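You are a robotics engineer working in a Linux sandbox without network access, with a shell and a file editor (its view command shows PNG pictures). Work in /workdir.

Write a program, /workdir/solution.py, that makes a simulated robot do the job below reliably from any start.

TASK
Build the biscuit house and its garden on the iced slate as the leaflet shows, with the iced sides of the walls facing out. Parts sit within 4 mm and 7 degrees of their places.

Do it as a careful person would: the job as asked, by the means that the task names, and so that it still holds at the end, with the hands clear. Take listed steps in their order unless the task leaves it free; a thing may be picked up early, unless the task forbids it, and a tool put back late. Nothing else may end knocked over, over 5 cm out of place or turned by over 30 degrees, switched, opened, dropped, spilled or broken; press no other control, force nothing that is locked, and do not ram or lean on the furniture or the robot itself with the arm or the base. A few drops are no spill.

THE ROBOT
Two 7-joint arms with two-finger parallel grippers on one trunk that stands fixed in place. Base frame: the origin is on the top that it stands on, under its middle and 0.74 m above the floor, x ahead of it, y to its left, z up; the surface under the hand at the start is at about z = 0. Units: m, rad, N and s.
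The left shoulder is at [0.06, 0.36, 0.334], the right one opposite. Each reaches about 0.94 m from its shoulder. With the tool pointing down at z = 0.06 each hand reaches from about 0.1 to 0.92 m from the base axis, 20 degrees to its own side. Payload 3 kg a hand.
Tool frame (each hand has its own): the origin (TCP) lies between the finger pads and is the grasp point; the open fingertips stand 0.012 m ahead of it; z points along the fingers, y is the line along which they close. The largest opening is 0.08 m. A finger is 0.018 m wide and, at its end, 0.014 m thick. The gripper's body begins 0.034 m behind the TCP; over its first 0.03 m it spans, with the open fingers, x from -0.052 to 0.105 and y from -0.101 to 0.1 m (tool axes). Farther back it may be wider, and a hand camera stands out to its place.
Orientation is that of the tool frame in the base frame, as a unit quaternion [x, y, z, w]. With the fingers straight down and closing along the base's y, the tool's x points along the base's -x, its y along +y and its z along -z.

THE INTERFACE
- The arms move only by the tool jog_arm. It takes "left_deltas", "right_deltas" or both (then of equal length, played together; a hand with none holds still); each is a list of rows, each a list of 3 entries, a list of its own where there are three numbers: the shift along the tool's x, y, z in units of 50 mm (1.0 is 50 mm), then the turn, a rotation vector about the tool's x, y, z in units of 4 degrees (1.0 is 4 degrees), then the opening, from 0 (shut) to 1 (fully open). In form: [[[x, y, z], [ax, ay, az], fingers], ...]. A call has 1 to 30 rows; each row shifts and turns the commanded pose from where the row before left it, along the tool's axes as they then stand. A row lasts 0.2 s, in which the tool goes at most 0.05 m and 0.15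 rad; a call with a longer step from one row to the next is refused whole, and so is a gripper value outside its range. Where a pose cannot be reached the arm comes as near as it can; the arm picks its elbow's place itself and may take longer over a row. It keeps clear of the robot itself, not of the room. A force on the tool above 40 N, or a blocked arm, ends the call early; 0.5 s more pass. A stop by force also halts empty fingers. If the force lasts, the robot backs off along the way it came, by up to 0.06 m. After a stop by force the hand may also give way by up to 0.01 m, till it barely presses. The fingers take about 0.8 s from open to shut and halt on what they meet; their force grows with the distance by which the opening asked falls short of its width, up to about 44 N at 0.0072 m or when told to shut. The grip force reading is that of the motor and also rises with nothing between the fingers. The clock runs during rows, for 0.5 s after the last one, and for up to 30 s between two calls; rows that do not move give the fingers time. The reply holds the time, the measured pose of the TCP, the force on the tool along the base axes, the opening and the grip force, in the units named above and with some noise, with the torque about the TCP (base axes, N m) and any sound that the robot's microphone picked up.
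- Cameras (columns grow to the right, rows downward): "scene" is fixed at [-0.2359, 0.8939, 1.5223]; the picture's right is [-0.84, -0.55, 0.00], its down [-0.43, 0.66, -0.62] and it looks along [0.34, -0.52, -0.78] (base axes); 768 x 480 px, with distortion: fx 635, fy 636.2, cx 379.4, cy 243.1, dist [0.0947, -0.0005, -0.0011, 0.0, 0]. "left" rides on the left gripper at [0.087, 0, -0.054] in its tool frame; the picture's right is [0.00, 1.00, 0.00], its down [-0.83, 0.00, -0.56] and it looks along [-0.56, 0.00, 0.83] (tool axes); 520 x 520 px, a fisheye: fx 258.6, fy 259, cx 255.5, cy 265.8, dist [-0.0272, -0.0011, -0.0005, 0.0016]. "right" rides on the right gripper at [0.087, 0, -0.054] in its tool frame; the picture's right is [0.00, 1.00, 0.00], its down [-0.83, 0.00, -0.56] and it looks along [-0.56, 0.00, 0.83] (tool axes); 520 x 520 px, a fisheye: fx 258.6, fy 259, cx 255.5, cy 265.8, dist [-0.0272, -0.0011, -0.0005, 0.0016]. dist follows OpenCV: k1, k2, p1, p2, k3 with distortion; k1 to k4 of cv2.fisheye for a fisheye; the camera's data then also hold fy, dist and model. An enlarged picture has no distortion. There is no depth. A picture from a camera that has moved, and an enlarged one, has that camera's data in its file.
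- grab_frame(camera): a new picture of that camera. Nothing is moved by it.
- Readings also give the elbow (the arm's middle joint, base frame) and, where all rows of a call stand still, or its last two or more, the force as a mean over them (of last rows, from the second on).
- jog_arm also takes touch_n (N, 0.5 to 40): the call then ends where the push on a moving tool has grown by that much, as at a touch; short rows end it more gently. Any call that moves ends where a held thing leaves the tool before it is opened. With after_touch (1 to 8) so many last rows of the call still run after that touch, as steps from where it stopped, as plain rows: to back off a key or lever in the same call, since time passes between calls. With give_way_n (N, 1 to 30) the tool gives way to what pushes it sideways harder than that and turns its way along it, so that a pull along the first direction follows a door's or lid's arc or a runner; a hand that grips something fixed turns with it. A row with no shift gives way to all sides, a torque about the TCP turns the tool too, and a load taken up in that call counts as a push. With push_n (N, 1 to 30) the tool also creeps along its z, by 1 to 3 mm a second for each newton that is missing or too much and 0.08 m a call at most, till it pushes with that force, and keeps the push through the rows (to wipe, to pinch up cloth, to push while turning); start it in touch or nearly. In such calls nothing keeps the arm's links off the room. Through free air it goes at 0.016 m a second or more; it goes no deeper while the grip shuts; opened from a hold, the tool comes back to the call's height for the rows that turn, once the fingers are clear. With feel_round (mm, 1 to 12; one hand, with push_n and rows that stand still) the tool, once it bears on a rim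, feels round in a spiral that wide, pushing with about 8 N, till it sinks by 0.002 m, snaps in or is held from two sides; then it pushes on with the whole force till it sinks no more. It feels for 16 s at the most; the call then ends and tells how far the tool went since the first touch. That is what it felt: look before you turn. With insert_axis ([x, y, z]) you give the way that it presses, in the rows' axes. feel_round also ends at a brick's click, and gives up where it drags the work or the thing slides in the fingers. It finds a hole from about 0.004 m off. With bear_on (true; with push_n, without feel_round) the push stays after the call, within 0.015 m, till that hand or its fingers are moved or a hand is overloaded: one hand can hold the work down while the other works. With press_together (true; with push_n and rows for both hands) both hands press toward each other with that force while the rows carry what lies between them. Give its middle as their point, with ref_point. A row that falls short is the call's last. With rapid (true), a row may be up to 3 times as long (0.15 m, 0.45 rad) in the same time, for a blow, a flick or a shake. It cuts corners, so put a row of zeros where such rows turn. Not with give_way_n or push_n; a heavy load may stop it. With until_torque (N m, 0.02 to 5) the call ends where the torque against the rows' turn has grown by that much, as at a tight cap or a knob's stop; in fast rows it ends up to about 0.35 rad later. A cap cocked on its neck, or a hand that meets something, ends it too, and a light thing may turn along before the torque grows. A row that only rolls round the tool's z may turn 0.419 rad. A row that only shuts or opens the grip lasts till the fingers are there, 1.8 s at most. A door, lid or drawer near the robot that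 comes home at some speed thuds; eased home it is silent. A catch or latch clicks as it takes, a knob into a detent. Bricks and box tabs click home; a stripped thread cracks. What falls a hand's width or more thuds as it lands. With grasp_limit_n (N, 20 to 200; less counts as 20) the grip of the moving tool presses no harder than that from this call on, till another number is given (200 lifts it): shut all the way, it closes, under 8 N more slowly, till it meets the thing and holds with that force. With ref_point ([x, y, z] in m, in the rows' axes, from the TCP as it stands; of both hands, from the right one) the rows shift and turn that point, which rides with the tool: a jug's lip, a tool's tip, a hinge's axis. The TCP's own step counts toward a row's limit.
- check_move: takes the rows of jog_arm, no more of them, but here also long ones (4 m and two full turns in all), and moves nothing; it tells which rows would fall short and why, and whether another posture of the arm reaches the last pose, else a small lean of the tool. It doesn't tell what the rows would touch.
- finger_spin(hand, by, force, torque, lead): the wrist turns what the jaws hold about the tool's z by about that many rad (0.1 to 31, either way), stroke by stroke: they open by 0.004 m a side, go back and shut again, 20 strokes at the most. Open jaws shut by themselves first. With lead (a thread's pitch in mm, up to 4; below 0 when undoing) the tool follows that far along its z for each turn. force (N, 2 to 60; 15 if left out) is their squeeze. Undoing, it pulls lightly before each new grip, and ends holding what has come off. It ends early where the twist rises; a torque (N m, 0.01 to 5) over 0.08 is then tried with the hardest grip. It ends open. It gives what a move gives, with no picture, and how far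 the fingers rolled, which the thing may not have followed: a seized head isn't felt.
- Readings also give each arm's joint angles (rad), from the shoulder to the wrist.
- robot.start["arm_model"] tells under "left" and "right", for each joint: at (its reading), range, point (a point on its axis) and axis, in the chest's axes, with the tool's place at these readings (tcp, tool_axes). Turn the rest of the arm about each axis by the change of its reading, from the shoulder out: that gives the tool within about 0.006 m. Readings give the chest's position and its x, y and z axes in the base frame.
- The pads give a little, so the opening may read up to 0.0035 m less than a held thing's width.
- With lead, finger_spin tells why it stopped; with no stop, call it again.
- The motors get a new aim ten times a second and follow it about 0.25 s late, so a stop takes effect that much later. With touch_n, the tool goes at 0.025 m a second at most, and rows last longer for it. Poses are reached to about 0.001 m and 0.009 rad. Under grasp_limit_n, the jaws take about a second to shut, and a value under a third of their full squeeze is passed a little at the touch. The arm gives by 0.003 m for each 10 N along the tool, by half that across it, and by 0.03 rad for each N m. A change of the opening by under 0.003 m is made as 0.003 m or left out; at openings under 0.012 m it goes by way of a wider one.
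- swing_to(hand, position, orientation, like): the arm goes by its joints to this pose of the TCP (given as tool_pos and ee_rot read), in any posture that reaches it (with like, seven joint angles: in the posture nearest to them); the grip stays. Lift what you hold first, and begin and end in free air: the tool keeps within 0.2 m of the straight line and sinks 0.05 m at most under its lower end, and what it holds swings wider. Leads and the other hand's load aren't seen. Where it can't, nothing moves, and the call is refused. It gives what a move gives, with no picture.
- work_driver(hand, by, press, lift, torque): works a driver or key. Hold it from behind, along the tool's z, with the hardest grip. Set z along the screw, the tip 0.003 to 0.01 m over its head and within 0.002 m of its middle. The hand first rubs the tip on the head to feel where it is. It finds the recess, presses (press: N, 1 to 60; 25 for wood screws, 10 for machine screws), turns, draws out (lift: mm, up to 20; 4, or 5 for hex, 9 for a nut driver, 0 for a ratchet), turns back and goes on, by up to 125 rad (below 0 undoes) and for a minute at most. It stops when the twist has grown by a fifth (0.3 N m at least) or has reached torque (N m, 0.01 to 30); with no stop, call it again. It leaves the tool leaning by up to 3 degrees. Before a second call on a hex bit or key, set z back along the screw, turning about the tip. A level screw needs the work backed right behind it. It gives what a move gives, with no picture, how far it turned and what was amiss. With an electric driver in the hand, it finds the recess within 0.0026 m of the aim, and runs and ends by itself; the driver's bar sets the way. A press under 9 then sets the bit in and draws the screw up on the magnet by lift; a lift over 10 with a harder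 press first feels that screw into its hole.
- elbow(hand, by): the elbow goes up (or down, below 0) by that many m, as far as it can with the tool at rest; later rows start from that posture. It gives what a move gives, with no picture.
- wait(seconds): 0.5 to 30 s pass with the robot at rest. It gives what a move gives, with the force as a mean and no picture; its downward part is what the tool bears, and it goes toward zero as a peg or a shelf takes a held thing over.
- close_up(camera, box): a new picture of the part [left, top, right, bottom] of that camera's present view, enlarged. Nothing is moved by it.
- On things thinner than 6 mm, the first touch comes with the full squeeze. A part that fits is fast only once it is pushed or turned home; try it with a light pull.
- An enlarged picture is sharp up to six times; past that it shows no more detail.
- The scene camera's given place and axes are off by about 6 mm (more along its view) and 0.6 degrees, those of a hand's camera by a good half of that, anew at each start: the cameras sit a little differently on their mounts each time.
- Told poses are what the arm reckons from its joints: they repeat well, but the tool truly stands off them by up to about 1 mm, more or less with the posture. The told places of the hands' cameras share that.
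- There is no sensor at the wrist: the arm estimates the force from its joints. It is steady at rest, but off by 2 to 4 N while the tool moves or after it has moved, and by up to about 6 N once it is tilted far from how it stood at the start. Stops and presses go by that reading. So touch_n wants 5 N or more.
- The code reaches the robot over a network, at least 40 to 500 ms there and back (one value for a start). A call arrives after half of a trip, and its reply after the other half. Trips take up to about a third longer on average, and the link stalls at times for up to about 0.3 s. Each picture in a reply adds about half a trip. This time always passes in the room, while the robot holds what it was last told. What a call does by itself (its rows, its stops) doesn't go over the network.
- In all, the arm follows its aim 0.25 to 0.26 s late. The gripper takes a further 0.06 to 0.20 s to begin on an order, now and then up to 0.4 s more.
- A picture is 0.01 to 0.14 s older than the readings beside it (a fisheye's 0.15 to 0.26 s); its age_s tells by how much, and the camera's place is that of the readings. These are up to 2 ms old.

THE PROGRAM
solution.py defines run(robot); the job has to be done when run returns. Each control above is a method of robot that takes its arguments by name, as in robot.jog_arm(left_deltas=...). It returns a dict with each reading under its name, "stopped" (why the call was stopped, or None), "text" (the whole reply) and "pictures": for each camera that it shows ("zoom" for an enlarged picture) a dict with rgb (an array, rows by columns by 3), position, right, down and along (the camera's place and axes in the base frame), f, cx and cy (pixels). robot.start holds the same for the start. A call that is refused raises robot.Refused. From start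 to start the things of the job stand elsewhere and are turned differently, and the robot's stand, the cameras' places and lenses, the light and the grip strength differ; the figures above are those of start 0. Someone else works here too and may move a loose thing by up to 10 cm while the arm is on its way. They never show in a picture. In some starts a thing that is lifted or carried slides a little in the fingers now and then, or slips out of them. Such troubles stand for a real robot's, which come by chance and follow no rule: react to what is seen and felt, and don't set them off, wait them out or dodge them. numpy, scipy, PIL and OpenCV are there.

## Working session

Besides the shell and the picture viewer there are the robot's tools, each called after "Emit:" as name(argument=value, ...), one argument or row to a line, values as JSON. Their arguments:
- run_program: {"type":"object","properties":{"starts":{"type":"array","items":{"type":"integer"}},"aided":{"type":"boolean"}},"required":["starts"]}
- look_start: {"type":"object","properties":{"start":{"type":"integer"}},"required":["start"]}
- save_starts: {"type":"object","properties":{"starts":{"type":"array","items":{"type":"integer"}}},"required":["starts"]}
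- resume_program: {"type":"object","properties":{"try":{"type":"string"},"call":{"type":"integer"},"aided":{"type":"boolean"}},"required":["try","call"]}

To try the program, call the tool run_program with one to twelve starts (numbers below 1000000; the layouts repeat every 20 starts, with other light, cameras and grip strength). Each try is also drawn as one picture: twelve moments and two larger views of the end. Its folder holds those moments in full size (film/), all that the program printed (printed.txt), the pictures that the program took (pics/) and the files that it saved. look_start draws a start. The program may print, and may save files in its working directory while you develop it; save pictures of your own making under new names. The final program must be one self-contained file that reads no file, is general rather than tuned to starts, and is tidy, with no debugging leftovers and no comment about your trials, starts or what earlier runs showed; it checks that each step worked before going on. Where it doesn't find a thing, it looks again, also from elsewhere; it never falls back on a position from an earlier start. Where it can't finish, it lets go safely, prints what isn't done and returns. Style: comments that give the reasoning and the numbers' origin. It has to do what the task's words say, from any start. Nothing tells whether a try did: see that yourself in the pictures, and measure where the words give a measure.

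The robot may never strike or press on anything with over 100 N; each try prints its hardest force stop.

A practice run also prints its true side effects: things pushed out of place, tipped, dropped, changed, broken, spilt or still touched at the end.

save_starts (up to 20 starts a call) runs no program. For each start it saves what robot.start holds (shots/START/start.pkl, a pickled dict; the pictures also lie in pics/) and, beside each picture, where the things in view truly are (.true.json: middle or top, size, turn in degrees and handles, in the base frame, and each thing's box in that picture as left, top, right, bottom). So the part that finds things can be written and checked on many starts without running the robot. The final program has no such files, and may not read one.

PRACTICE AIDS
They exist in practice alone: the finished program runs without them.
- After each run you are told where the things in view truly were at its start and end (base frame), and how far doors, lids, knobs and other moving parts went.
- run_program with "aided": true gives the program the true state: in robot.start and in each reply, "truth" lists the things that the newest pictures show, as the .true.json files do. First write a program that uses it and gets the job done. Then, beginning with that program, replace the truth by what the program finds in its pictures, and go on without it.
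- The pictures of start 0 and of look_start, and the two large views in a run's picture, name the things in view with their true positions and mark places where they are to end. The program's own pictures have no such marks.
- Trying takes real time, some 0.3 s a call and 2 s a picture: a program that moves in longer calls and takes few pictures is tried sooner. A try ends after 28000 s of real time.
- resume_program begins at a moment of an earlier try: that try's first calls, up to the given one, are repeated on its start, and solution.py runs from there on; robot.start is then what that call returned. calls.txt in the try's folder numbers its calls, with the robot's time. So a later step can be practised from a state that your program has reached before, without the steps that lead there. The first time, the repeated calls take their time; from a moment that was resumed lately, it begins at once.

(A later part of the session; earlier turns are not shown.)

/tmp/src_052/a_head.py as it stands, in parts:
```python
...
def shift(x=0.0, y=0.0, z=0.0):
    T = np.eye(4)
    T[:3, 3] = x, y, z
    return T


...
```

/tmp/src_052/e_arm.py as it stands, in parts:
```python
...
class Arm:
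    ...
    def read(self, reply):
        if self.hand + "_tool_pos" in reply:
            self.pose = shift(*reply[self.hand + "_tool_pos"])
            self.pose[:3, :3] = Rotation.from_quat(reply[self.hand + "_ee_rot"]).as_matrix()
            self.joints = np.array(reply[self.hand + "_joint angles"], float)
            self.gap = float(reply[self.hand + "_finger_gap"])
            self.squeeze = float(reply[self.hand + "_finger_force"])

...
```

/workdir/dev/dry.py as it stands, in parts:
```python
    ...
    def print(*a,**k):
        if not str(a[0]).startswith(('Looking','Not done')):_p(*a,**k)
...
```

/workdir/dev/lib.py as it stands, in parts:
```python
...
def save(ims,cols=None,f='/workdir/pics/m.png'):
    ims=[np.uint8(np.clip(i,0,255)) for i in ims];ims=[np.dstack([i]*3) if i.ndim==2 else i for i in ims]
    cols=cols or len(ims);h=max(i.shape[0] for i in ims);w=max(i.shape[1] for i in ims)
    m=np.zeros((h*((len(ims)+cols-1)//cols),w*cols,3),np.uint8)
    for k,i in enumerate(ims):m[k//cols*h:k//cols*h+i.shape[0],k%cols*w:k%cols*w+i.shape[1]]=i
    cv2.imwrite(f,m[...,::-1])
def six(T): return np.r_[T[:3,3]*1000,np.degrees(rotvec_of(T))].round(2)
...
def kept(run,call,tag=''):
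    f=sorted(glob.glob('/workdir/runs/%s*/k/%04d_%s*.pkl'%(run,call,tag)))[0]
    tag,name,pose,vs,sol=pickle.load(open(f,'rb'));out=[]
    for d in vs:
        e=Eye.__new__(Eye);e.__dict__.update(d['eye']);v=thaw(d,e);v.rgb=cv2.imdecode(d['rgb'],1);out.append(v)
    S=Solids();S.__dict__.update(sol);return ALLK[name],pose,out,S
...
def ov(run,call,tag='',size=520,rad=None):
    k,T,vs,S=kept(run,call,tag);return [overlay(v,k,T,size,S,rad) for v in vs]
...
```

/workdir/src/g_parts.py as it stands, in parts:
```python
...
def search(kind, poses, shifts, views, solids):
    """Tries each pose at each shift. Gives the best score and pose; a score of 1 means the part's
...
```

```bash
cd /workdir && cat src/h_paths.py src/e_arm.py
```

```text
# ---------------------------------------------------------------- ways through the room

TRAVEL_HEIGHT = 0.24    # the finished house is 0.12 high, and a gable hangs 0.08 under the TCP
LOW_TRAVEL_HEIGHT = 0.16    # where the arm can't go straight up that far
OPTICAL_AXIS = radians(56)      # below the horizon, with the fingers straight down
# Postures of either arm that hold its hand about 0.43 high, ever farther out at its side of the bench.
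PARKING = np.array([(-0.5, -0.8, 0, 2.6, 0, 1.3, 0), (-1.1, -0.3, 0, 2.1, 0, 1.3, 0), (-1.7, 0.2, 0, 1.5, 0, 1.4, 0)])
ARM_ROOM = 0.03         # between the two arms; the robot itself stops them at about 0.015


def viewpoint(arm, target, heading, pitch, distance):
    """The tool's pose that shows the target from this direction, leaning as little as it can."""
    lean = np.clip(0.0, pitch - OPTICAL_AXIS - radians(22), pitch - OPTICAL_AXIS + radians(8))
    T = tool_down(heading, lean)
    sight = math.cos(pitch) * level(heading) - math.sin(pitch) * Z
    T[:3, 3] = target - distance * sight - T[:3, :3] @ arm.eye.mount[:3, 3]
    return T


def at_travel_height(pose):
    return raised(pose, max(0.0, TRAVEL_HEIGHT - pose[2, 3]))


def shortfall(value, wanted):
    """0 where the value is as wanted, rising to 1 where it is nil."""
    return np.clip(1 - value / wanted, 0, None) ** 2


def posture_chain(arm, poses, solids, other):
    """The best postures for straight moves through these poses, as (cost, postures), or None.
    `other` are the other arm's bodies.

    During such moves the arm keeps near its present posture, so the first one decides them all.
    """
    kinematics = arm.kinematics
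    starts = kinematics.postures(poses[0])
    chain = kinematics.follow(starts[kinematics.slack(starts) > 0.07][::2], poses)
    if not len(chain):
        return None
    flat = chain.reshape(-1, 7)
    tools, spheres = kinematics.forward(flat)
    own = kinematics.self_clearance(tools, spheres) - 0.03      # the robot itself stops at about 0.025
    links = (solids.distance(spheres[:, MOVING_LINKS]) - RADII[MOVING_LINKS]).min(1) - 0.01
    room = clearance(arm, flat, other.near(poses[-1][:3, 3], 0.45), with_load=False) - ARM_ROOM
    cost = (flat ** 2 @ [0.04, 0, 0.12, 0, 0.15, 0, 0] + shortfall(kinematics.slack(flat), 0.35)
            + 2 * shortfall(np.array([own, links, room]), 0.04).sum(0))
    cost[(own < 0) | (links < 0) | (room < 0)] = np.inf
    cost = cost.reshape(chain.shape[:2]).max(1) + 0.02 * norm(chain[:, 0] - arm.joints, axis=1)
    return (cost.min(), chain[cost.argmin()]) if np.isfinite(cost.min()) else None


def clearance(arm, joints, solids, with_load=True):
    """How far hand, load and links stay from the solids, for each posture."""
    tools, spheres = arm.kinematics.forward(joints)
    skin = np.r_[COARSE_BODY_SKIN, finger_skin(round(arm.gap, 2), 0.05)]
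    if arm.load and with_load:
        skin = np.r_[skin, apply(inv(arm.grasp), arm.load.kind.skin[::3])]
    points = skin @ np.swapaxes(tools[:, :3, :3], 1, 2) + tools[:, None, :3, 3]
    return np.minimum(solids.distance(points).min(1),
                      (solids.distance(spheres[:, MOVING_LINKS]) - RADII[MOVING_LINKS]).min(1))


def route(arm, goal, solids):
    """Postures that lead to the goal on straight lines between the joint angles, or None.
    Random trees grow from both ends, mostly by way of the folded arm, until they meet; then the way
    is shortened. The hand stays low and keeps pointing down: high over its shoulder, the robot
    would choose quite another posture than the one asked for. A load stays over the bench."""
    kinematics, chance, ends = arm.kinematics, np.random.default_rng(0), np.array([arm.joints, goal])

    def margins(line):
        tools, spheres = kinematics.forward(line)
        return np.c_[clearance(arm, line, solids), kinematics.self_clearance(tools, spheres),
                     tools[:, 2, 3], -tools[:, 2, 3], -tools[:, 2, 2], -np.abs(tools[:, 1, 3])]

    least = np.minimum([0.03, 0.03, TRAVEL_HEIGHT - 0.05, -0.56, 0.5, -0.5 if arm.load else -np.inf],
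                       margins(ends).min(0) - [0.004, 0.004, 0.05, 0.03, 0.3, 0.03])

    def advance(a, b):
        """The farthest that the arm gets from a towards b, less a margin where it is blocked."""
        line = np.linspace(a, b, int(norm(b - a) / 0.1) + 3)
        blocked = (margins(line) < least).any(1)
        return line[max(0, blocked.argmax() - 2)] if blocked.any() else b

    def grow(tree, aim):
        branch = min(tree, key=lambda way: norm(way[-1] - aim))
        tree.append(branch + [advance(branch[-1], aim)])
        return tree[-1]

    trees = [[arm.joints]], [[goal]]
    for i in range(150):
        aim = ends[0] + chance.uniform(size=7) * (ends[1] - ends[0])
        aim[1:6] += chance.uniform() * (PARKING[0] - aim)[1:6]
        aim += min(0.2 + i / 100, 0.8) * chance.normal(size=7) * [1, 0.5, 0.7, 0.5, 0.5, 0.5, 1]
        first = grow(trees[i % 2], np.clip(aim, kinematics.low + 0.2, kinematics.high - 0.2)) if i else trees[0][0]
        second = grow(trees[1 - i % 2], first[-1])
        if second[-1] is first[-1]:
            way, short = (first + second[-2::-1])[::(-1) ** i], []
            while len(way) > 1:
                way = way[next((k for k in range(len(way) - 1, 1, -1) if advance(way[0], way[k]) is way[k]), 1):]
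                short.append(way[0])
            return short
    return None


def is_direct(arm, start, end):
    """Whether swing_to has no reason to leave this line in joint space: the tool must keep within
    0.2 m of the straight way and sink less than 0.05 m."""
    path = arm.kinematics.forward(np.linspace(start, end, 11))[0][:, :3, 3]
    bow = norm(path - np.linspace(path[0], path[-1], 11), axis=1).max()
    return bow < 0.12 and path[:, 2].min() > min(path[0, 2], path[-1, 2]) - 0.03


def swing_along(arm, end, retries=2):
    """Follows a line in joint space, in halves where it is not direct or the robot refuses it.
    Gives up where the arm lands in another posture, from which the line may not be free."""
    start = arm.joints
    if is_direct(arm, start, end):
        if arm.swing(end):
            return np.abs(arm.joints - end).max() < 0.25
        retries -= 1
    return retries >= 0 and swing_along(arm, (start + end) / 2, retries) and swing_along(arm, end, retries)


class Pilot:
    """Brings the arms from one place to another, clear of the scene and of each other."""

    def __init__(self, scene):
        self.scene = scene

    def go(self, arm, goal):
        self.rise(arm)
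        other = arm.other.bodies()
        for _ in range(3 if clearance(arm, goal, other)[0] > 0.7 * ARM_ROOM else 0):
            # The shoulder's housing may have to turn close by the other hand.
            before, fixed = arm.joints, self.scene.solids() + MAST
            postures = route(arm, goal, fixed + other) or route(arm, goal, fixed + other.grown(-0.012))
            if postures and all(swing_along(arm, end) for end in postures):
                return True
            if np.allclose(arm.joints, before, atol=0.02):
                break
        note("no route", arm.hand)
        return False

    def rise(self, arm):
        """Takes a low hand straight up; to the full height only if its posture allows that."""
        top, height = at_travel_height(arm.pose), arm.pose[2, 3]
        if height < TRAVEL_HEIGHT - 0.04 and len(arm.kinematics.follow(arm.joints[None], [arm.pose, top])):
            arm.move(top)
        elif height < LOW_TRAVEL_HEIGHT - 0.01:
            arm.move(raised(arm.pose, LOW_TRAVEL_HEIGHT - height))

    def make_room(self, arm, postures, wanted):
        """Parks the other arm as far out as it takes to leave this much room round these postures."""
        other = arm.other
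        rooms = [clearance(arm, postures, other.bodies(q)).min(initial=wanted) for q in [other.joints, *PARKING]]
        for room, parking in sorted(zip(rooms[1:], PARKING), key=lambda option: -option[0]):
            if room < rooms[0] + 0.005 or self.go(other, parking):
                return

    def visit(self, arm, postures):
        """Goes to the first posture, with room made for all of them. Where the way there is blocked,
        more room is made, and at last the arm starts anew from its own side."""
        self.rise(arm)
        self.make_room(arm, np.r_[postures, np.linspace(arm.joints, postures[0], 8)[2:]], 0.07)
        if self.go(arm, postures[0]):
            return True
        self.go(arm, PARKING[0])
        self.make_room(arm, np.r_[postures, np.linspace(arm.joints, postures[0], 8)[2:]], 0.15)
        return self.go(arm, postures[0])

    def go_to_one_of(self, arm, choices, keep_clear=None):
        """Goes to the best of these (cost, pose) pairs. The other arm makes room, unless the
        room that it needs is given."""
        solids, options = self.scene.solids() + MAST, []
        for cost, pose in sorted(choices, key=lambda choice: choice[0]):
            if len(options) > 1 and options[0][0] < cost + 0.1:
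                break
            other = keep_clear or arm.other.bodies(PARKING[-1])
            chain = posture_chain(arm, [pose], solids, other)
            if chain and clearance(arm, chain[1], solids + other)[0] > 0.04:
                options = sorted(options + [(cost + chain[0], chain[1])], key=lambda option: option[0])
        return any(self.go(arm, postures[0]) if keep_clear else self.visit(arm, postures)
                   for _, postures in options[:4])

# ---------------------------------------------------------------- the robot's controls

ROW_SHIFT, ROW_TURN = 0.05, radians(4)      # the units of jog_arm's rows
FAST, SLOW, CREEP = 0.03, 0.004, 0.001      # m per row of 0.2 s
GUARD = 7.0         # N; the force reading wanders by up to 4 N while the arm moves
GRIP_FORCE = 20     # N; the lowest limit there is, as everything here is food
NO_LIMIT = 200      # only without a limit do the jaws go straight to the opening asked
FIRM = 4.0          # N; under this, the motor's reading does not tell whether something is held


class Arm:
    """One arm's state and its moves. Moves are made relative to the measured pose, which takes
    out the offset of about 1 mm between the commanded pose and the reached one."""

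    def __init__(self, hand, robot, arms):
        self.hand, self.robot, self.arms = hand, robot, arms
        self.kinematics = Kinematics(hand, robot.start)
        self.side = np.sign(self.kinematics.shoulder[1])
        self.read(robot.start)
        self.eye = Eye(robot.start["pictures"][hand], self.pose)
        self.opening = min(self.gap, MAX_GAP)
        self.load = None        # the part in the fingers
        self.grasp = None       # the tool's pose in that part's frame
        self.hold = None        # the fingers' gap and force when they took it

    @property
    def other(self):
        return self.arms[OTHER[self.hand]]

    def read(self, reply):
        if self.hand + "_tool_pos" in reply:
            self.pose = shift(*reply[self.hand + "_tool_pos"])
            self.pose[:3, :3] = Rotation.from_quat(reply[self.hand + "_ee_rot"]).as_matrix()
            self.joints = np.array(reply[self.hand + "_joint angles"], float)
            self.gap = float(reply[self.hand + "_finger_gap"])
            self.squeeze = float(reply[self.hand + "_finger_force"])

    def call(self, control, **arguments):
        reply = getattr(self.robot, control)(**arguments)
        for arm in self.arms.values():
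            arm.read(reply)
        for arm in self.arms.values():
            if arm.load and (arm.is_slack() or "left the tool" in (reply.get("stopped") or "")):
                arm.lose()
        return reply

    def is_slack(self):
        """Whether the fingers have lost their hold. A star that turns in them gets thinner, but not by half."""
        gap, squeeze = self.hold
        return self.gap < gap / 2 or squeeze > FIRM and self.squeeze < FIRM / 5

    def lose(self):
        name, self.load = self.load.kind.name, None
        raise Trouble("the %s slipped out of the fingers" % name)

    def bodies(self, joints=None):
        """Hand and links as solids; a link's sphere becomes a cube a little smaller than it."""
        tools, spheres = self.kinematics.forward(self.joints if joints is None else joints)
        links = Solids([shift(*c) for c in spheres[0]], np.outer(0.9 * RADII, np.ones(3)), 0 * RADII)
        return (HAND_BODY + fingers(self.gap)).at(tools[0]) + links

    def rows(self, poses, pace):
        """Rows along straight pieces through these poses; a turn counts with a lever of 0.1 m.
        The robot rounds each row to 0.1 mm, so what is rounded off is made up for in the next."""
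        rows, last = [], self.pose
        for start, end in zip([self.pose] + poses, poses):
            length, angle = apart(start, end)
            count = math.ceil(max(length / pace, angle / min(10 * pace, 0.14), 1e-6))
            for i in range(1, count + 1):
                step = inv(last) @ blend(start, end, i / count)
                offset, rotvec = step[:3, 3].round(4), rotvec_of(step).round(3)
                last = last @ shift(*offset) @ turn(rotvec)
                rows.append([(offset / ROW_SHIFT).tolist(), (rotvec / ROW_TURN).tolist(), self.opening / MAX_GAP])
        return rows

    def move(self, *poses, pace=FAST, guard=None):
        """Goes through the poses; tells whether it got to the last one without being stopped."""
        rows = self.rows(list(poses), pace)
        options = {"touch_n": guard} if guard else {}
        for first in range(0, len(rows), 30):
            reply = self.call("jog_arm", **{self.hand + "_deltas": rows[first:first + 30]}, **options)
            if reply["stopped"]:
                note("stopped", self.hand, reply["stopped"], np.round(self.pose[:3, 3] - poses[-1][:3, 3], 4))
                if "on something" in reply["stopped"]:
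                    raise Trouble("the %s arm leant on something" % self.hand)
                return False
        length, angle = apart(self.pose, poses[-1])
        return length < 0.006 and angle < radians(3)

    def settle(self, pose, within=0.0004):
        """Removes what is left of the error. The joints stick and slip by about 0.3 mm, so a whole
        correction would overshoot."""
        for _ in range(3):
            if is_within(apart(self.pose, pose), (within, radians(0.35))):
                break
            self.move(blend(self.pose, pose, 0.7), pace=SLOW)

    def feel_in(self):
        """Presses a jammed part down in a spiral of 2 mm, until it finds its slot and is home."""
        still = [[0, 0, 0], [0, 0, 0], self.opening / MAX_GAP]
        reply = self.call("jog_arm", **{self.hand + "_deltas": [still] * 2}, push_n=6, feel_round=2,
                          insert_axis=(-self.pose[2, :3]).tolist())
        note("  felt", reply["text"].splitlines()[-2:])

    def swing(self, joints):
        """Goes to a posture by the joints; gives False if the robot finds no way there."""
        pose, before = self.kinematics.forward(joints)[0][0], self.joints
        try:
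            reply = self.call("swing_to", hand=self.hand, position=pose[:3, 3].tolist(), like=joints.tolist(),
                              orientation=Rotation.from_matrix(pose[:3, :3]).as_quat().tolist())
        except self.robot.Refused as refusal:
            note("refused", refusal, self.hand, self.joints, joints, self.other.joints)
            return False
        if "left the tool" in (reply["stopped"] or ""):     # a part that was given up has fallen at last
            return self.swing(joints)
        if reply["stopped"]:
            back = np.clip(before - self.joints, -0.08, 0.08)
            self.move(self.kinematics.forward(self.joints + back)[0][0])
            raise Trouble("the %s arm was stopped on its way" % self.hand)
        return True

    def rest(self):
        """Arm and fingers still creep by up to 1 mm for half a second after a move."""
        self.call("wait", seconds=0.5)

    def set_fingers(self, opening):
        self.opening = float(np.clip(opening, 0, MAX_GAP))
        still = [[0, 0, 0], [0, 0, 0], self.opening / MAX_GAP]
        self.call("jog_arm", **{self.hand + "_deltas": [still] * 4}, grasp_limit_n=NO_LIMIT if opening else GRIP_FORCE)

    def set_exactly(self, opening):
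        """Sets a small opening to about 0.2 mm, in free air. The jaws move by whole millimetres, but
        a stroke of over 40 mm ends anywhere within half a millimetre, so that is repeated until it
        suits. The gap reads in steps of up to 0.4 mm, so it is read at several openings."""
        for i in range(40):
            self.set_fingers(MAX_GAP - 0.001 * (i % 5))
            misses = []
            for wider in (0.004, 0.011, 0.007, 0):
                self.set_fingers(opening + wider)
                misses.append(self.gap - self.opening)
                if abs(np.mean(misses)) > 0.00006 + 0.00001 * i + 0.00025 / len(misses):
                    break
            else:
                note("  exact", i, np.round(1000 * np.array(misses), 2))
                return

    def pinch(self, openings):
        """Closes the fingers to each of these openings in turn; they make no steps under 3 mm."""
        for opening in openings:
            if self.opening < opening + 0.003:
                self.set_fingers(self.opening + 0.003)
            self.set_fingers(opening)
            note("  pinch", opening, self.gap, self.squeeze)

    def open_wide(self):
        """Takes the fingers out of the middle of the camera's picture."""
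        if self.opening < MAX_GAP:
            self.set_fingers(MAX_GAP)

    def snap(self, points=None):
        """A picture, enlarged to these points unless they fill most of the fisheye anyway."""
        box = None if points is None else self.eye.box_round(points, self.pose)
        if box is None or box[2] - box[0] > 360:
            picture = self.call("grab_frame", camera=self.hand)["pictures"][self.hand]
        else:
            picture = self.call("close_up", camera=self.hand, box=box)["pictures"]["zoom"]
        own_hand = (PALM + fingers(self.gap)).at(self.pose)
        return View(picture, self.eye, own_hand + self.bodies().beyond(self.pose[:3, 3], 0.25) + MAST
                    + self.other.bodies())
```

```bash
cd /workdir && cat src/c_kin.py | sed -n '25,132p'; cat dev/lib.py
```

```text
def spin(axis, angles):
    """A rotation matrix about this axis for each angle."""
    cross = np.cross(np.eye(3), axis)
    angles = np.reshape(angles, (-1, 1, 1))
    return np.eye(3) + np.sin(angles) * cross + (1 - np.cos(angles)) * (cross @ cross)


class Kinematics:
    def __init__(self, hand, start):
        model = start["arm_model"][hand]
        self.sense = SENSE[hand]
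        self.low, self.high = np.transpose(model["range"])
        self.shoulder = np.add(model["point"][0], start["chest position"])

    def frames(self, joints):
        """For one posture in each row: the links' frames as (turn, origin), then the tool's."""
        q = (np.atleast_2d(joints) * self.sense).T
        R1 = spin(Z, q[0])
        R3 = R1 @ spin(Y, q[1]) @ spin(Z, q[2])
        R4 = R3 @ spin(Y, q[3])
        R5 = R4 @ spin(Z, q[4])
        R6 = R5 @ spin(Y, q[5])
        elbow = self.shoulder + R3 @ UPPER_ARM
        wrist = elbow + R4 @ FOREARM
        return [(spin(Z, 0 * q[0]), self.shoulder), (R1, self.shoulder), (R3, self.shoulder),
                (R3, elbow), (R5, wrist), (R6, wrist), (R6 @ spin(Z, q[6]), wrist + R6 @ WRIST)]

    def forward(self, joints):
        """Tool poses and the centres of the link spheres, for one posture in each row."""
        *links, (turns, origins) = self.frames(joints)
        tools = np.tile(np.eye(4), (len(turns), 1, 1))
        tools[:, :3, :3], tools[:, :3, 3] = turns, origins
        return tools, np.stack([links[int(s[0])][0] @ s[1:4] + links[int(s[0])][1] for s in LINK_SPHERES], 1)

    def follow(self, starts, poses):
        """The postures every 0.06 m on straight moves through these poses, one row for each start
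        that gets through well clear of the joints' stops."""
        chains = starts[:, None]
        for start, end in zip(poses, poses[1:]):
            length, angle = apart(start, end)
            for share in np.linspace(0, 1, int(max(length / 0.06, angle / 0.3)) + 2)[1:]:
                joints, arrived = self.reach(chains[:, -1], blend(start, end, share))
                chains = np.concatenate([chains, joints[:, None]], 1)[arrived & (self.slack(joints) > 0.07)]
        return chains

    def reach(self, joints, T):
        """Takes these postures to a pose nearby with the least motion of the joints, as the robot's
        own moves do; also tells which of them arrive."""
        for _ in range(5):
            frames = self.frames(joints)
            R, tcp = frames[-1]
            error = np.c_[T[:3, 3] - tcp, np.cross(R, T[:3, :3], axis=-2).sum(2) / 2]
            if (np.abs(error) < 0.001).all():
                break
            # The joints turn about z and y of their frames by turns.
            axes = np.stack([frame[0][:, :, 2 - i % 2] for i, frame in enumerate(frames)], 1) * self.sense[:, None]
            rates = np.dstack([np.cross(axes, np.stack([tcp - frame[1] for frame in frames], 1)), axes])
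            step = (rates @ np.linalg.solve(np.swapaxes(rates, 1, 2) @ rates + 1e-5 * np.eye(6), error[..., None]))[..., 0]
            joints = joints + step / np.maximum(1, norm(step, axis=1, keepdims=True) / 0.25)
        return joints, np.abs(error).max(1) < 0.001

    def postures(self, T, steps=140):
        """All postures that reach T. With joint 7 sampled, the other six follow in closed form:
        the wrist's distance gives joint 4, its direction in the hand 5 and 6, the rest 1 to 3."""
        q7 = np.linspace(self.low[6], self.high[6], steps) * self.sense[6]
        R6 = T[:3, :3] @ spin(Z, -q7)
        wrist = T[:3, 3] - R6 @ WRIST - self.shoulder
        cosine = ((wrist ** 2).sum(1) - UPPER_ARM @ UPPER_ARM - FOREARM @ FOREARM) \
            / (2 * norm(UPPER_ARM) * norm(FOREARM))
        q4 = np.arccos(np.clip(cosine, -1, 1)) + math.atan2(UPPER_ARM[0], UPPER_ARM[2]) \
            - math.atan2(FOREARM[0], FOREARM[2])
        in_forearm = -(UPPER_ARM @ spin(Y, q4) + FOREARM)
        in_hand = -np.einsum("ni,nij->nj", wrist, R6)
        sine = -in_hand[:, 1] / in_forearm[:, 0]
        solvable = (np.abs(cosine) < 1) & (np.abs(sine) < 1)
        first = np.arcsin(np.clip(sine, -1, 1))
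        found = []
        for q5 in (first, np.copysign(pi, first) - first):
            q6 = np.arctan2(in_forearm[:, 0] * np.cos(q5), in_forearm[:, 2]) \
                - np.arctan2(in_hand[:, 0], in_hand[:, 2])
            q6 = (q6 + pi / 2) % (2 * pi) - pi / 2
            R3 = R6 @ spin(Y, -q6) @ spin(Z, -q5) @ spin(Y, -q4)
            for s in (1, -1):
                found.append(np.stack([np.arctan2(s * R3[:, 1, 2], s * R3[:, 0, 2]),
                                       s * np.arccos(np.clip(R3[:, 2, 2], -1, 1)),
                                       np.arctan2(s * R3[:, 2, 1], -s * R3[:, 2, 0]),
                                       q4, q5, q6, q7], 1)[solvable])
        found = np.concatenate(found) * self.sense
        return found[self.slack(found) > 0]

    def slack(self, joints):
        """How far each posture is from the nearest joint stop."""
        return np.minimum(joints - self.low, self.high - joints).min(-1)

    def self_clearance(self, tools, spheres):
        """How far hand and wrist stay from the same arm's column, upper arm and forearm."""
        skin = COARSE_BODY_SKIN @ np.swapaxes(tools[:, :3, :3], 1, 2) + tools[:, None, :3, 3]
        return np.min([gap_between(skin, 0.0, spheres[:, TRUNK_LINKS], RADII[TRUNK_LINKS]),
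                       gap_between(skin, 0.0, spheres[:, FOREARM_LINKS], RADII[FOREARM_LINKS]),
                       gap_between(spheres[:, WRIST_LINKS], RADII[WRIST_LINKS, None],
                                   spheres[:, TRUNK_LINKS], RADII[TRUNK_LINKS])], 0)


def gap_between(a, radii_a, b, radii_b):
    """The least gap between two sets of spheres, for each posture."""
    square = (a ** 2).sum(-1)[..., None] + (b ** 2).sum(-1)[..., None, :] - 2 * a @ np.swapaxes(b, -1, -2)
    return (np.sqrt(np.maximum(square, 0)) - radii_a - radii_b).min((-1, -2))

import glob,pickle,json,os,sys,time,types
import numpy as np
np.set_printoptions(precision=4,suppress=True,linewidth=170)
for _f in sorted(glob.glob('/workdir/src/*.py')): exec(compile(open(_f).read(),_f,'exec'),globals())
def start_of(n): return pickle.load(open(f'/workdir/shots/{n%20}/start.pkl','rb'))
def truth(n):
    al={}
    for f in glob.glob(f'/workdir/shots/{n%20}/pics/*.true.json'):
        for x in json.load(open(f))['things']: al[(x['name'],tuple(x['centre']))]=x
    return list(al.values())
def thaw(d,eye):
    v=View.__new__(View);v.__dict__.update(d);l=Lens.__new__(Lens);l.__dict__.update(d['lens']);v.lens=l
    b=Solids();b.__dict__.update(d['robot_bodies']);v.robot_bodies=b;v.eye=eye;return v
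def load_survey(d):
    eyes={};out=[]
    for h,t,v in pickle.load(open(d+'/views.pkl','rb')):
        if h not in eyes:
            e=Eye.__new__(Eye);e.mount=inv(v['tool'])@v['told'];e.correction=np.eye(4);e.white=np.ones(3,np.float32);eyes[h]=e
        w=thaw(v,eyes[h]);w.lens.centre=w.lens.centre+(0 if w.lens.bend is None else np.array(FISHEYE_OFFSET));w.tag=t;w.hand=h;out.append(w)
    return out,eyes
SURVEYS=sorted(glob.glob('/workdir/runs/009_start*')+glob.glob('/workdir/runs/010_start*'))
def num(d): return int(d.split('start')[-1].split('_')[0].split('/')[0])
def save(ims,cols=None,f='/workdir/pics/m.png'):
    ims=[np.uint8(np.clip(i,0,255)) for i in ims];ims=[np.dstack([i]*3) if i.ndim==2 else i for i in ims]
    cols=cols or len(ims);h=max(i.shape[0] for i in ims);w=max(i.shape[1] for i in ims)
    m=np.zeros((h*((len(ims)+cols-1)//cols),w*cols,3),np.uint8)
    for k,i in enumerate(ims):m[k//cols*h:k//cols*h+i.shape[0],k%cols*w:k%cols*w+i.shape[1]]=i
    cv2.imwrite(f,m[...,::-1])
def six(T): return np.r_[T[:3,3]*1000,np.degrees(rotvec_of(T))].round(2)
KINDS={'door gable':DOOR_GABLE,'round window gable':WINDOW_GABLE,'biscuit wall':WALL,'biscuit roof':ROOF,'wafer roll':ROLL,'chocolate stick':STICK,'large star biscuit':STARS[0],'medium star biscuit':STARS[1],'small star biscuit':STARS[2],'tiny star biscuit':STARS[3],'meringue tip':TIP,'sugar snowman':SNOWMAN,'biscuit fence':FENCE}
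def true_parts(n):
    out=[]
    for x in truth(n):
        if x['name'] in KINDS:
            k=KINDS[x['name']];y=radians(x['yaw']+(90 if k is ROLL else 0));z=x['centre'][2]-x['size'][2]/2
            out.append((k,planar(*x['centre'][:2],z,y),x))
    return out
def calibrated(d):
    f=d+'/cal.pkl';vs,eyes=load_survey(d)
    if not os.path.exists(f):
        r={}
        for h in HANDS:
            mine=[v for v in vs if v.hand==h]
            s=calibrate(eyes[h],[v for v in mine if v.tag in('mid','calz','b0','b1','b3')],spot_slate(mine[0]));r[h]=(eyes[h].correction,s)
        pickle.dump(r,open(f,'wb'))
    r=pickle.load(open(f,'rb'))
    for h in HANDS:
        eyes[h].correction=r[h][0];g=np.array([(x,y,ICING_TOP) for x in np.arange(.03,.06,.004) for y in np.arange(-.03,.08,.004)])
        eyes[h].white=white_of([v for v in vs if v.hand==h and v.tag=='calz'],r[h][1])
    return vs,eyes,r['left'][1]
def mask(v,k,T):
    m=np.zeros(v.rgb.shape[:2],np.uint8)
    for f in k.mesh.faces: cv2.fillPoly(m,[np.int32(v.project(apply(T,f))*8)],1,shift=3)
    return m

PAL={'biscuit':(200,80,0),'wafer':(255,255,0),'chocolate':(120,0,200),'green':(0,220,0),'meringue':(0,255,255),'sugar':(255,255,255),'red':(255,0,0),'board':(110,110,110),'table':(60,60,60)}
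def classes(v): return sum(v.likeness(k)[...,None]*np.float32(c) for k,c in PAL.items())

def overlay(v,k,T,size=260,solids=Solids(),rad=None):
    c=v.project(apply(T,k.middle));r=(rad or k.radius*1.25)/v.pixel_size(apply(T,k.middle));sc=size/(2*r)
    M=np.float32([[sc,0,size/2-sc*c[0]],[0,sc,size/2-sc*c[1]]]);im=cv2.warpAffine(v.rgb,M,(size,size),flags=cv2.INTER_CUBIC)
    m=match_part(k,T,v,.001,solids);P=outline(k,T,v)[0]
    for p in v.project(apply(T,P)): cv2.circle(im,tuple(np.int32((M@np.r_[p,1])*8).tolist()),6,(0,0,255),-1,shift=3)
    for p,e in zip((m.pixels+m.peaks[:,None]*m.normals)[m.found],m.misses(T)): cv2.circle(im,tuple(np.int32((M@np.r_[p,1])*8).tolist()),6,(0,255,0) if abs(e)<2.5 else (255,0,0),-1,shift=3)
    return im[::-1,::-1].copy()

class FakeRobot:
    def __init__(s,n): s.start=start_of(n)
def true_scene(n):
    T={x['name']:x for x in truth(n)};sc=Scene([])
    sc.left_edge=.57;g=T["door gable"];s=T['chocolate stick'];sl=T['iced slate']
    G=planar(*g['centre'][:2],0,radians(g['yaw']+90));S=planar(*s['centre'][:2],0,radians(s['yaw']+90))
    sc.boards=[G@shift(-.036,-.052),S@shift(-.1,.095)];sc.slate=planar(*sl['centre'][:2],0,radians(sl['yaw']))
    sc.room=furniture(max(b[0,3] for b in sc.boards)+.14,-.58 if g['centre'][1]<.33 else -.53 if n==15 else -.48)+box(1.2,1.2,(-.1,0))
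    for k,P,x in true_parts(n):
        if k is ROOF:P[2,3]=.018
        if k is TIP and x['tilt']>45:P=shift(*x['centre'])@turn(-1.02*Z)@ALONG_X@shift(*-k.middle)
        sc.parts.append(Part(k,P));sc.racks+=k.rack.at(P)
    have=[p.kind for p in sc.parts]
    for k,P in((TIP,S@shift(-.09,0,.01)),(SNOWMAN,G@shift(-.135,-.13,.01)),(STARS[3],S@shift(-.18,0,.01))):
        if k not in have and sc.part_solids().distance(P[:3,3]+.005*Z)>.02:sc.parts.append(Part(k,P))
    return sc

ALLK={k.name:k for k in KINDS.values()}
def kept(run,call,tag=''):
    f=sorted(glob.glob('/workdir/runs/%s*/k/%04d_%s*.pkl'%(run,call,tag)))[0]
    tag,name,pose,vs,sol=pickle.load(open(f,'rb'));out=[]
    for d in vs:
        e=Eye.__new__(Eye);e.__dict__.update(d['eye']);v=thaw(d,e);v.rgb=cv2.imdecode(d['rgb'],1);out.append(v)
    S=Solids();S.__dict__.update(sol);return ALLK[name],pose,out,S
def dots(im,M,px,col,r=6):
    for p in px:
        if abs(p).max()<3000: cv2.circle(im,tuple(np.int32((M@np.r_[p,1])*8).tolist()),r,col,-1,shift=3)
def rect(half,z,mid=(0,0),n=40):
    t=np.linspace(-1,1,n);o=np.ones(n);return np.c_[np.r_[np.c_[t,o],np.c_[t,-o],np.c_[o,t],np.c_[-o,t]]*half+mid,np.full(4*n,z)]
def crop(v,c,rad,size):
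    p=v.project(c);r=rad/v.pixel_size(c);sc=size/(2*r);M=np.float32([[sc,0,size/2-sc*p[0]],[0,sc,size/2-sc*p[1]]])
    return cv2.warpAffine(v.rgb,M,(size,size),flags=cv2.INTER_CUBIC),M
def ov(run,call,tag='',size=520,rad=None):
    k,T,vs,S=kept(run,call,tag);return [overlay(v,k,T,size,S,rad) for v in vs]
def ovs(run,call,slate=None,tag='',size=520,rad=None):
    k,T,vs,S=kept(run,call,tag);out=[]
    for v in vs:
        im=overlay(v,k,T,size,S,rad)[::-1,::-1].copy()
        if slate is not None:
            _,M=crop(v,apply(T,k.middle),rad or k.radius*1.25,size)
            m=match_slate(v,slate,.0007,S.only(S.poses[:,2,3]>.03)+k.solids.at(T));P=apply(slate,slate_edges(apply(inv(slate),v.position))[0])
            dots(im,M,v.project(P),(255,0,255));e=np.abs(m.misses(slate))<2;mp=(m.pixels+m.peaks[:,None]*m.normals)[m.found];dots(im,M,mp[e],(0,255,255));dots(im,M,mp[~e],(255,128,0))
        out.append(im[::-1,::-1])
    return out
def state(run,call=None):
    fs=sorted(glob.glob('/workdir/runs/%s*/k/*_state.pkl'%run));f=fs[-1] if call is None else [x for x in fs if int(x.split('/')[-1][:4])<=call][-1]
    return pickle.load(open(f,'rb'))
class KinRobot:
    class Refused(Exception): pass
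    def __init__(s,n): s.start=start_of(n);s.swings=[]
def builder(run,call,n=None):
    d=state(run,call);b=Builder(KinRobot(num(run) if n is None else n));s=b.scene;P=[p for st in b.steps for p in st];K={p.kind.name:p.kind for p in P}
    for a,e,q in zip(b.arms,d['eyes'],d['joints']):a.eye.correction,a.eye.white=e;a.joints=q;a.pose=a.kinematics.forward(q)[0][0]
    s.left_edge=.57;s.slate,s.boards,s.area=d['slate'],d['boards'],d['area'];s.racks=Solids();s.racks.__dict__.update(d['racks']);s.room=Solids();s.room.__dict__.update(d['room'])
    for p,x in zip(P,d['done']):p.part=x or None
    for nm,T,i in d['parts']:
        p=Part(K[nm],T);s.parts.append(p)
        if i is not None:p.place=P[i];P[i].part=p;P[i].is_done=True
    return b,P
def swing_stats(a,q0,q1):
    Q=np.linspace(q0,q1,25);t,sp=a.kinematics.forward(Q);o=a.other.bodies()
    skin=COARSE_BODY_SKIN@np.swapaxes(t[:,:3,:3],1,2)+t[:,None,:3,3]
    def c(S): return min(S.distance(skin).min(),(S.distance(sp[:,MOVING_LINKS])-RADII[MOVING_LINKS]).min())
    p=t[:,:3,3];return np.array([c(o),c(MAST),a.kinematics.self_clearance(t,sp).min(),norm(p-np.linspace(p[0],p[-1],25),axis=1).max(),min(p[0,2],p[-1,2])-p[:,2].min(),a.kinematics.slack(q1),np.abs(q1-q0).max()])
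import re
def at_call(run,call):
    """Builder with the scene of the last fill and the joints at this call."""
    b,P=builder(run,call);A={a.hand:a for a in b.arms}
    for l in open('/workdir/runs/%s/trace.txt'%run):
        w=l.split()
        if int(w[0])>call:break
        a=A[w[4]];a.joints=np.array(re.findall(r'\[([^\]]*)\]',l)[1].split(),float);a.pose=a.kinematics.forward(a.joints)[0][0]
    return b,P
def parts_of(arm,q,S):
    t,sp=arm.kinematics.forward(q);skin=COARSE_BODY_SKIN@np.swapaxes(t[:,:3,:3],1,2)+t[:,None,:3,3]
    return np.round([S.distance(skin).min(),(S.distance(sp[:,MOVING_LINKS])-RADII[MOVING_LINKS]).min()],3)
```

```bash
cd /workdir && sed -n '1,235p' src/g_parts.py
```

```text
# ---------------------------------------------------------------- measuring a part

def outline(kind, pose, view):
    """Points, tangents and outward directions of the part's outline in this view, in its own frame."""
    mesh = kind.mesh
    sight = apply(inv(pose), view.position) - mesh.points
    rim = ((mesh.normals_a * sight).sum(1) > 0) != ((mesh.normals_b * sight).sum(1) > 0)
    return mesh.points[rim], mesh.tangents[rim], (mesh.normals_a + mesh.normals_b)[rim]


def silhouette(kind, pose, view):
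    mask = np.zeros(view.rgb.shape[:2], np.uint8)
    corners = view.project(apply(pose, np.concatenate(kind.mesh.faces)))
    corners = np.int32(16 * np.clip(corners, -2000, 2000))
    for face in np.split(corners, np.cumsum([len(f) for f in kind.mesh.faces])[:-1]):
        cv2.fillPoly(mask, [face], 1, shift=4)
    return mask


def match_part(kind, pose, view, reach, solids):
    """Looks for the part's outline within `reach` (m): steps in colour that have its colour inside.
    On a roof it also looks for the piping: bright lines about 2 mm wide."""
    points, tangents, outward = outline(kind, pose, view)
    rim, R, size = len(points), pose[:3, :3].T, view.pixel_size(apply(pose, kind.middle))
    reach = max(1.5, reach / size)
    layers = [np.float32(view.rgb), view.likeness(kind.colours)]
    if kind is ROOF and unit(view.position - pose[:3, 3]) @ pose[:3, 2] > 0.2:
        points, tangents = np.r_[points, ROOF_PIPING[0]], np.r_[tangents, ROOF_PIPING[1]]
        outward = np.r_[outward, np.cross(ROOF_PIPING[1], Z)]
        fine, broad = (cv2.GaussianBlur(layers[0][..., 2], (0, 0), max(0.5, 0.0005 / size) * k) for k in (1, 3))
        layers.append(fine - broad)
    pixels, normals, offsets, values = profiles(view, np.dstack(layers), apply(pose, points), tangents @ R,
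                                                outward @ R, reach)
    own = cv2.blur(values[..., 3], (3, 1))
    inside, outside = np.roll(own, 5, 1), np.roll(own, -5, 1)
    strength = norm(slope(values[..., :3]), axis=2) * inside * (1 - 0.8 * outside) / 2
    strength[rim:] = values[rim:, :, -1] / 3
    seen = view.sees(apply(pose, points), solids)
    seen[:rim] &= sample(silhouette(kind, pose, view), pixels + 2 * normals)[:rim] == 0
    return Matches(view, pose, points[seen], pixels[seen], normals[seen], offsets, strength[seen], reach)


def refine(kind, pose, views, spreads, solids, frame=None):
    """Fits the part's outline in all views; gives its pose and how well they agree with it.
    `spreads` are the shifts and turns to be expected in `frame` (by default at the part's middle)."""
    frame = pose @ shift(*kind.middle) if frame is None else frame
    in_frame, spreads = inv(frame) @ pose, np.array(spreads)
    six = best_guess([match_part(kind, pose, view, 0.007, solids) for view in views],
                     lambda six: [frame @ nudge(six) @ in_frame] * len(views), spreads)
    for reach in (0.002, 0.0013, 0.001):
        matches = [match_part(kind, frame @ nudge(six) @ in_frame, view, reach, solids) for view in views]
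        six = solve(lambda six: np.concatenate([softened(m.misses(frame @ nudge(six) @ in_frame)) for m in matches]),
                    spreads, six)
    pose = frame @ nudge(six) @ in_frame
    return pose, agreement(matches, pose)


def search(kind, poses, shifts, views, solids):
    """Tries each pose at each shift. Gives the best score and pose; a score of 1 means the part's
    colour all along the inside of its outline and nowhere outside."""
    scores, counts = np.zeros((len(poses), len(shifts))), np.zeros((len(poses), 1))
    for view in views:
        middle = apply(poses[0], kind.middle)
        size = view.pixel_size(middle)
        image = cv2.GaussianBlur(view.likeness(kind.colours), (0, 0), max(0.7, 0.001 / size))
        moves = (view.project(middle + shifts) - view.project(middle))[:, None]
        for i, pose in enumerate(poses):
            edge = outline(kind, pose, view)
            points, tangents, outward = (a[::len(a) // 50 + 1] @ pose[:3, :3].T for a in edge)
            pixels, normals = edge_normals(view, points + pose[:3, 3], tangents, outward)
            seen = view.is_open(pixels) & ~solids.hide(view.position, points + pose[:3, 3])
            pixels, across = pixels[seen] + moves, max(1.5, 0.002 / size) * normals[seen]
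            scores[i] += (sample(image, pixels - across) - sample(image, pixels + across)).sum(1)
            counts[i] += seen.sum()
    scores /= np.maximum(counts, 20)
    i, j = np.unravel_index(scores.argmax(), scores.shape)
    return scores[i, j], shift(*shifts[j]) @ poses[i]


def slid(kind, pose, views, solids):
    """The roll's long sides fit anywhere along it, so it is searched for in that direction first."""
    def score(length):
        return search(kind, [pose @ shift(length)], np.zeros((1, 3)), views, solids)[0] - abs(length)

    return pose @ shift(max(steps(0.06, 0.004), key=score)) if kind is ROLL else pose


def lattice(*axes):
    return np.stack(np.meshgrid(*axes), -1).reshape(-1, 3)


def disc(middle, radius):
    return middle + radius * np.array([X, Y, -X, -Y])


def steps(half, step):
    return np.arange(-half, half + step / 2, step)


def nearest_turn(kind, pose, goal):
    """Of the poses in which a part looks as it does at the goal, the one that is turned least from this pose."""
    return min((goal @ turn(angle * Z) for angle in kind.turns), key=lambda other: apart(pose, other)[1])


def deviation(kind, pose, goal):
    """How far a part's middle is from where it should be, and by what angle it is turned from that."""
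    length = norm(apply(pose, kind.middle) - apply(goal, kind.middle))
    if kind.is_round:
        return length, math.acos(min(1.0, pose[:3, 2] @ goal[:3, 2]))
    return length, apart(pose, nearest_turn(kind, pose, goal))[1]


def quality(kind, pose, agreed, views, solids):
    """0.4 to 0.7 for a part where it is, under 0.3 for any other fit."""
    return agreed * search(kind, [pose], np.zeros((1, 3)), views, solids)[0]


# ---------------------------------------------------------------- finding things on the bench

LAYERS = np.arange(0, 0.13, 0.005)      # a fallen part may lie as high up as on the roof


def evidence(views, colours, heights, known=()):
    """How well all views agree that these colours lie at this height (or at each of several) over each
    spot of the bench. A view counts by the number of its pixels there, and not where it shows a known part."""
    total, weights = np.zeros((2, np.size(heights), *BENCH.shape[:2]), np.float32)
    for view in views:
        unexplained = 1 - sum((silhouette(part.kind, part.pose, view) for part in known), np.uint8(0)).clip(0, 1)
        image = np.dstack(np.broadcast_arrays(view.likeness(colours), np.float32(unexplained)))
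        sharpness = (view.lens.focal[0] / ((BENCH - view.position) ** 2).sum(2)) ** 2
        for i, height in enumerate(np.ravel(heights)):
            values, seen = from_above(view, image, height)
            weights[i] += (weight := seen * values[..., 1] * sharpness)
            total[i] += weight * np.log(0.15 + 0.85 * values[..., 0])
    return np.where(weights > 1, (np.exp(total / np.maximum(weights, 1)) - 0.15) / 0.85, 0).squeeze()


def likely_spots(kind, image, area, count):
    """The poses at which the part's footprint fits that evidence best."""
    def pattern(x, y):
        distance = kind.solids.distance(np.dstack([x, y, 0 * x + kind.slice]))
        inside, ring = distance < 0.0005, (distance > 0.004) & (distance < 0.010)
        return inside / inside.sum() - ring / ring.sum()

    turns = [0.0] if len(kind.turns) > 2 else np.radians(np.arange(0, 180, 4))
    scores, yaws = match_pattern(image, pattern, turns, kind.radius + 0.012)
    scores[~area], spots = 0, []
    while len(spots) < count and scores.max() > 0.1:
        spots.append(best_spot(scores, yaws))
        scores[kind.solids.at(spots[-1]).distance(BENCH + kind.slice * Z) < 0.012] = 0
    return spots


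def fallen_poses(kind, volume, area, heights, count):
    """The poses, however tilted, at which the evidence in all LAYERS is high inside the part and low just
    outside its edges. Many random poses are set down on the `heights` of the bench, and the best climb on."""
    mesh, chance, trials = kind.mesh, np.random.default_rng(0), 9000
    some = chance.choice(len(mesh.points), 80)
    points, outward = mesh.points[some] - kind.middle, unit(mesh.normals_a + mesh.normals_b)[some]
    probes = np.r_[(points - 0.003 * outward) * np.resize([1, 0.6], (80, 1)), points + 0.006 * outward, points]
    cell, volume = np.array([CELL, CELL, LAYERS[1]]), np.dstack(volume).copy()
    inner = np.pad((volume * area[..., None])[1:-1, 1:-1, :-1], [(1, 1), (1, 1), (0, 1)])

    def rest_and_score(turns, middles):
        x, y, z = (np.float32(probes) @ np.float32(np.swapaxes(turns, 1, 2) / cell)
                   + np.float32((middles[:, None] - BENCH[0, 0]) / cell)).T
        spots = np.ravel_multi_index(np.int32([x + 0.5, y + 0.5]), area.shape, "clip")
        lift = (heights.take(spots[160:]) / cell[2] - z[160:]).max(0)
        middles[:, 2] += lift * cell[2]
        cells = spots * len(LAYERS) + np.int32(z + lift + 0.5).clip(0, len(LAYERS) - 1)
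        return inner.take(cells[:80]).mean(0) - volume.take(cells[80:160]).mean(0)

    odds = np.float64(inner.ravel()) ** 3 + 1e-12
    middles = BENCH[0, 0] + cell * np.c_[np.unravel_index(chance.choice(odds.size, trials, p=odds / odds.sum()),
                                                         volume.shape)]
    turns = Rotation.from_quat(chance.normal(size=(trials, 4))).as_matrix()
    scores = rest_and_score(turns, middles)
    for width, kept in zip(np.geomspace(1, 0.08, 14), np.int32(np.geomspace(600, 60, 14))):
        best = np.argsort(-scores)[:kept].repeat(trials // kept)
        turns = Rotation.from_rotvec(0.3 * width * chance.normal(size=(len(best), 3))).as_matrix() @ turns[best]
        middles = middles[best] + 0.008 * width * chance.normal(size=(len(best), 3))
        scores = rest_and_score(turns, middles)
        best = scores.reshape(kept, -1).argmax(1) + np.arange(kept) * (trials // kept)
        turns, middles, scores = turns[best], middles[best], scores[best]
    poses = []
    for i in np.argsort(-scores):
        pose = shift(*middles[i]) @ turn(rotvec_of(turns[i])) @ shift(*-kind.middle)
        if len(poses) < count and not any(is_within(deviation(kind, pose, other), (0.01, 0.3)) for other in poses):
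            note("fallen", kind.name, scores[i].round(2), middles[i].round(3), pose[:3, 2].round(2))
            poses.append(pose)
    return poses


def share_of(colours, points, views):
    return np.mean([sample(view.likeness(colours), view.project(points)) * view.sees(points) for view in views])


def turned(kind, pose, rotvec):
    """The part's pose after a turn about its middle, in its own axes."""
    return pose @ shift(*kind.middle) @ turn(rotvec) @ shift(*-kind.middle)


def slightly_turned(kind, pose):
    degrees = ([0, -15, 15, 30] if kind in STARS else [0, -15, 15] if kind is TIP
               else [0] if kind.is_round else [0, -3, 3, -6, 6])
    return [pose @ turn(radians(angle) * Z) for angle in degrees]


def stances_at(kind, spot, at_step):
    """The ways the part may rest at a spot, as lists of poses: upright first; then, for a loose
    part, lying on its side or (a star) leaning on a board's edge."""
    upright = slightly_turned(kind, raised(spot, kind.rest))
    if not kind.is_loose or kind in STARS and not at_step:
        return [upright]
    if kind.is_round:
        lying = shift(z=kind.mesh.points[:, 0].max()) @ ALONG_X @ shift(*-kind.middle)
        return [upright, [spot @ turn(yaw * Z) @ lying for yaw in around(12)]]
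    leaning = [spot @ turn(a * Z) @ shift(z=0.005) @ turn(0.35 * Y) @ turn(-a * Z) for a in around(6)]
    return [upright, [pose for lean in leaning for pose in slightly_turned(kind, lean)]]


def examine(kind, stances, views, solids):
    """The best fit of this kind of part near any of these stances, as (quality, pose)."""
    middle = apply(stances[0][0], kind.slice * Z)
    views = sorted((v for v in views if v.sees(middle[None])[0]), key=lambda v: v.pixel_size(middle))[:5]
    solids = solids.near(middle, 0.15)
    shifts = lattice(steps(0.009, 0.003), steps(0.009, 0.003), [0])
    best = 0.0, stances[0][0]
    for rank, poses in enumerate(stances if views else []):
        score, pose = search(kind, poses, shifts, views, solids + kind.rack_under(poses[0]))
        for _ in range(0 if kind.is_loose else 2):      # a long part's spot may be far off along it
            score, pose = search(kind, slightly_turned(kind, pose), shifts, views, solids + kind.rack_under(pose))
        if score > max(0.12, 0.8 * best[0]):
            lift, tilt = (0.0005, 0.02) if pose[2, 2] > 0.999 else (0.005, 0.2)
```

```bash
cd /workdir && export OMP_NUM_THREADS=1 && cat > /tmp/v1.py <<'E'
exec(open('/workdir/dev/lib.py').read())
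ims=[]
for c in (388,399,443,454,467,480):
    ims+=ov('052_start169',c,'confirm',400,0.13)
    k,T,vs,S=kept('052_start169',c,'confirm');print(c,six(T),[round(search(k,[T@shift(l)],np.zeros((1,3)),vs,S)[0],2) for l in np.arange(-.06,.061,.008)])
save(ims,3)
E
python /tmp/v1.py | sed 's/np.float64//g;s/[()]//g'
```

```text
388 [260.32 395.01  21.94  -6.51   2.03  90.07] [0.08, 0.26, 0.32, 0.43, 0.56, 0.67, 0.63, 0.68, 0.7, 0.6, 0.54, 0.54, 0.47, 0.44, 0.42, 0.41]
399 [257.41 400.22  22.25   8.1   13.16  89.13] [0.54, 0.57, 0.55, 0.56, 0.58, 0.59, 0.58, 0.65, 0.7, 0.67, 0.65, 0.67, 0.68, 0.65, 0.67, 0.61]
443 [259.76 403.35  25.37  -0.75  11.11  89.08] [0.17, 0.29, 0.4, 0.5, 0.6, 0.69, 0.67, 0.73, 0.69, 0.71, 0.72, 0.67, 0.66, 0.74, 0.63, 0.56]
454 [259.64 452.35  18.32  -5.23   5.01  90.12] [0.36, 0.39, 0.41, 0.48, 0.5, 0.55, 0.58, 0.62, 0.69, 0.64, 0.68, 0.64, 0.57, 0.59, 0.49, 0.36]
467 [260.04 425.57  23.62   0.56  13.02  88.81] [0.45, 0.59, 0.66, 0.65, 0.66, 0.7, 0.69, 0.68, 0.67, 0.65, 0.69, 0.67, 0.58, 0.59, 0.58, 0.55]
480 [258.2  452.51  20.62   3.67  17.18  88.62] [0.47, 0.5, 0.49, 0.53, 0.54, 0.53, 0.61, 0.67, 0.67, 0.68, 0.69, 0.64, 0.66, 0.66, 0.64, 0.7]
```

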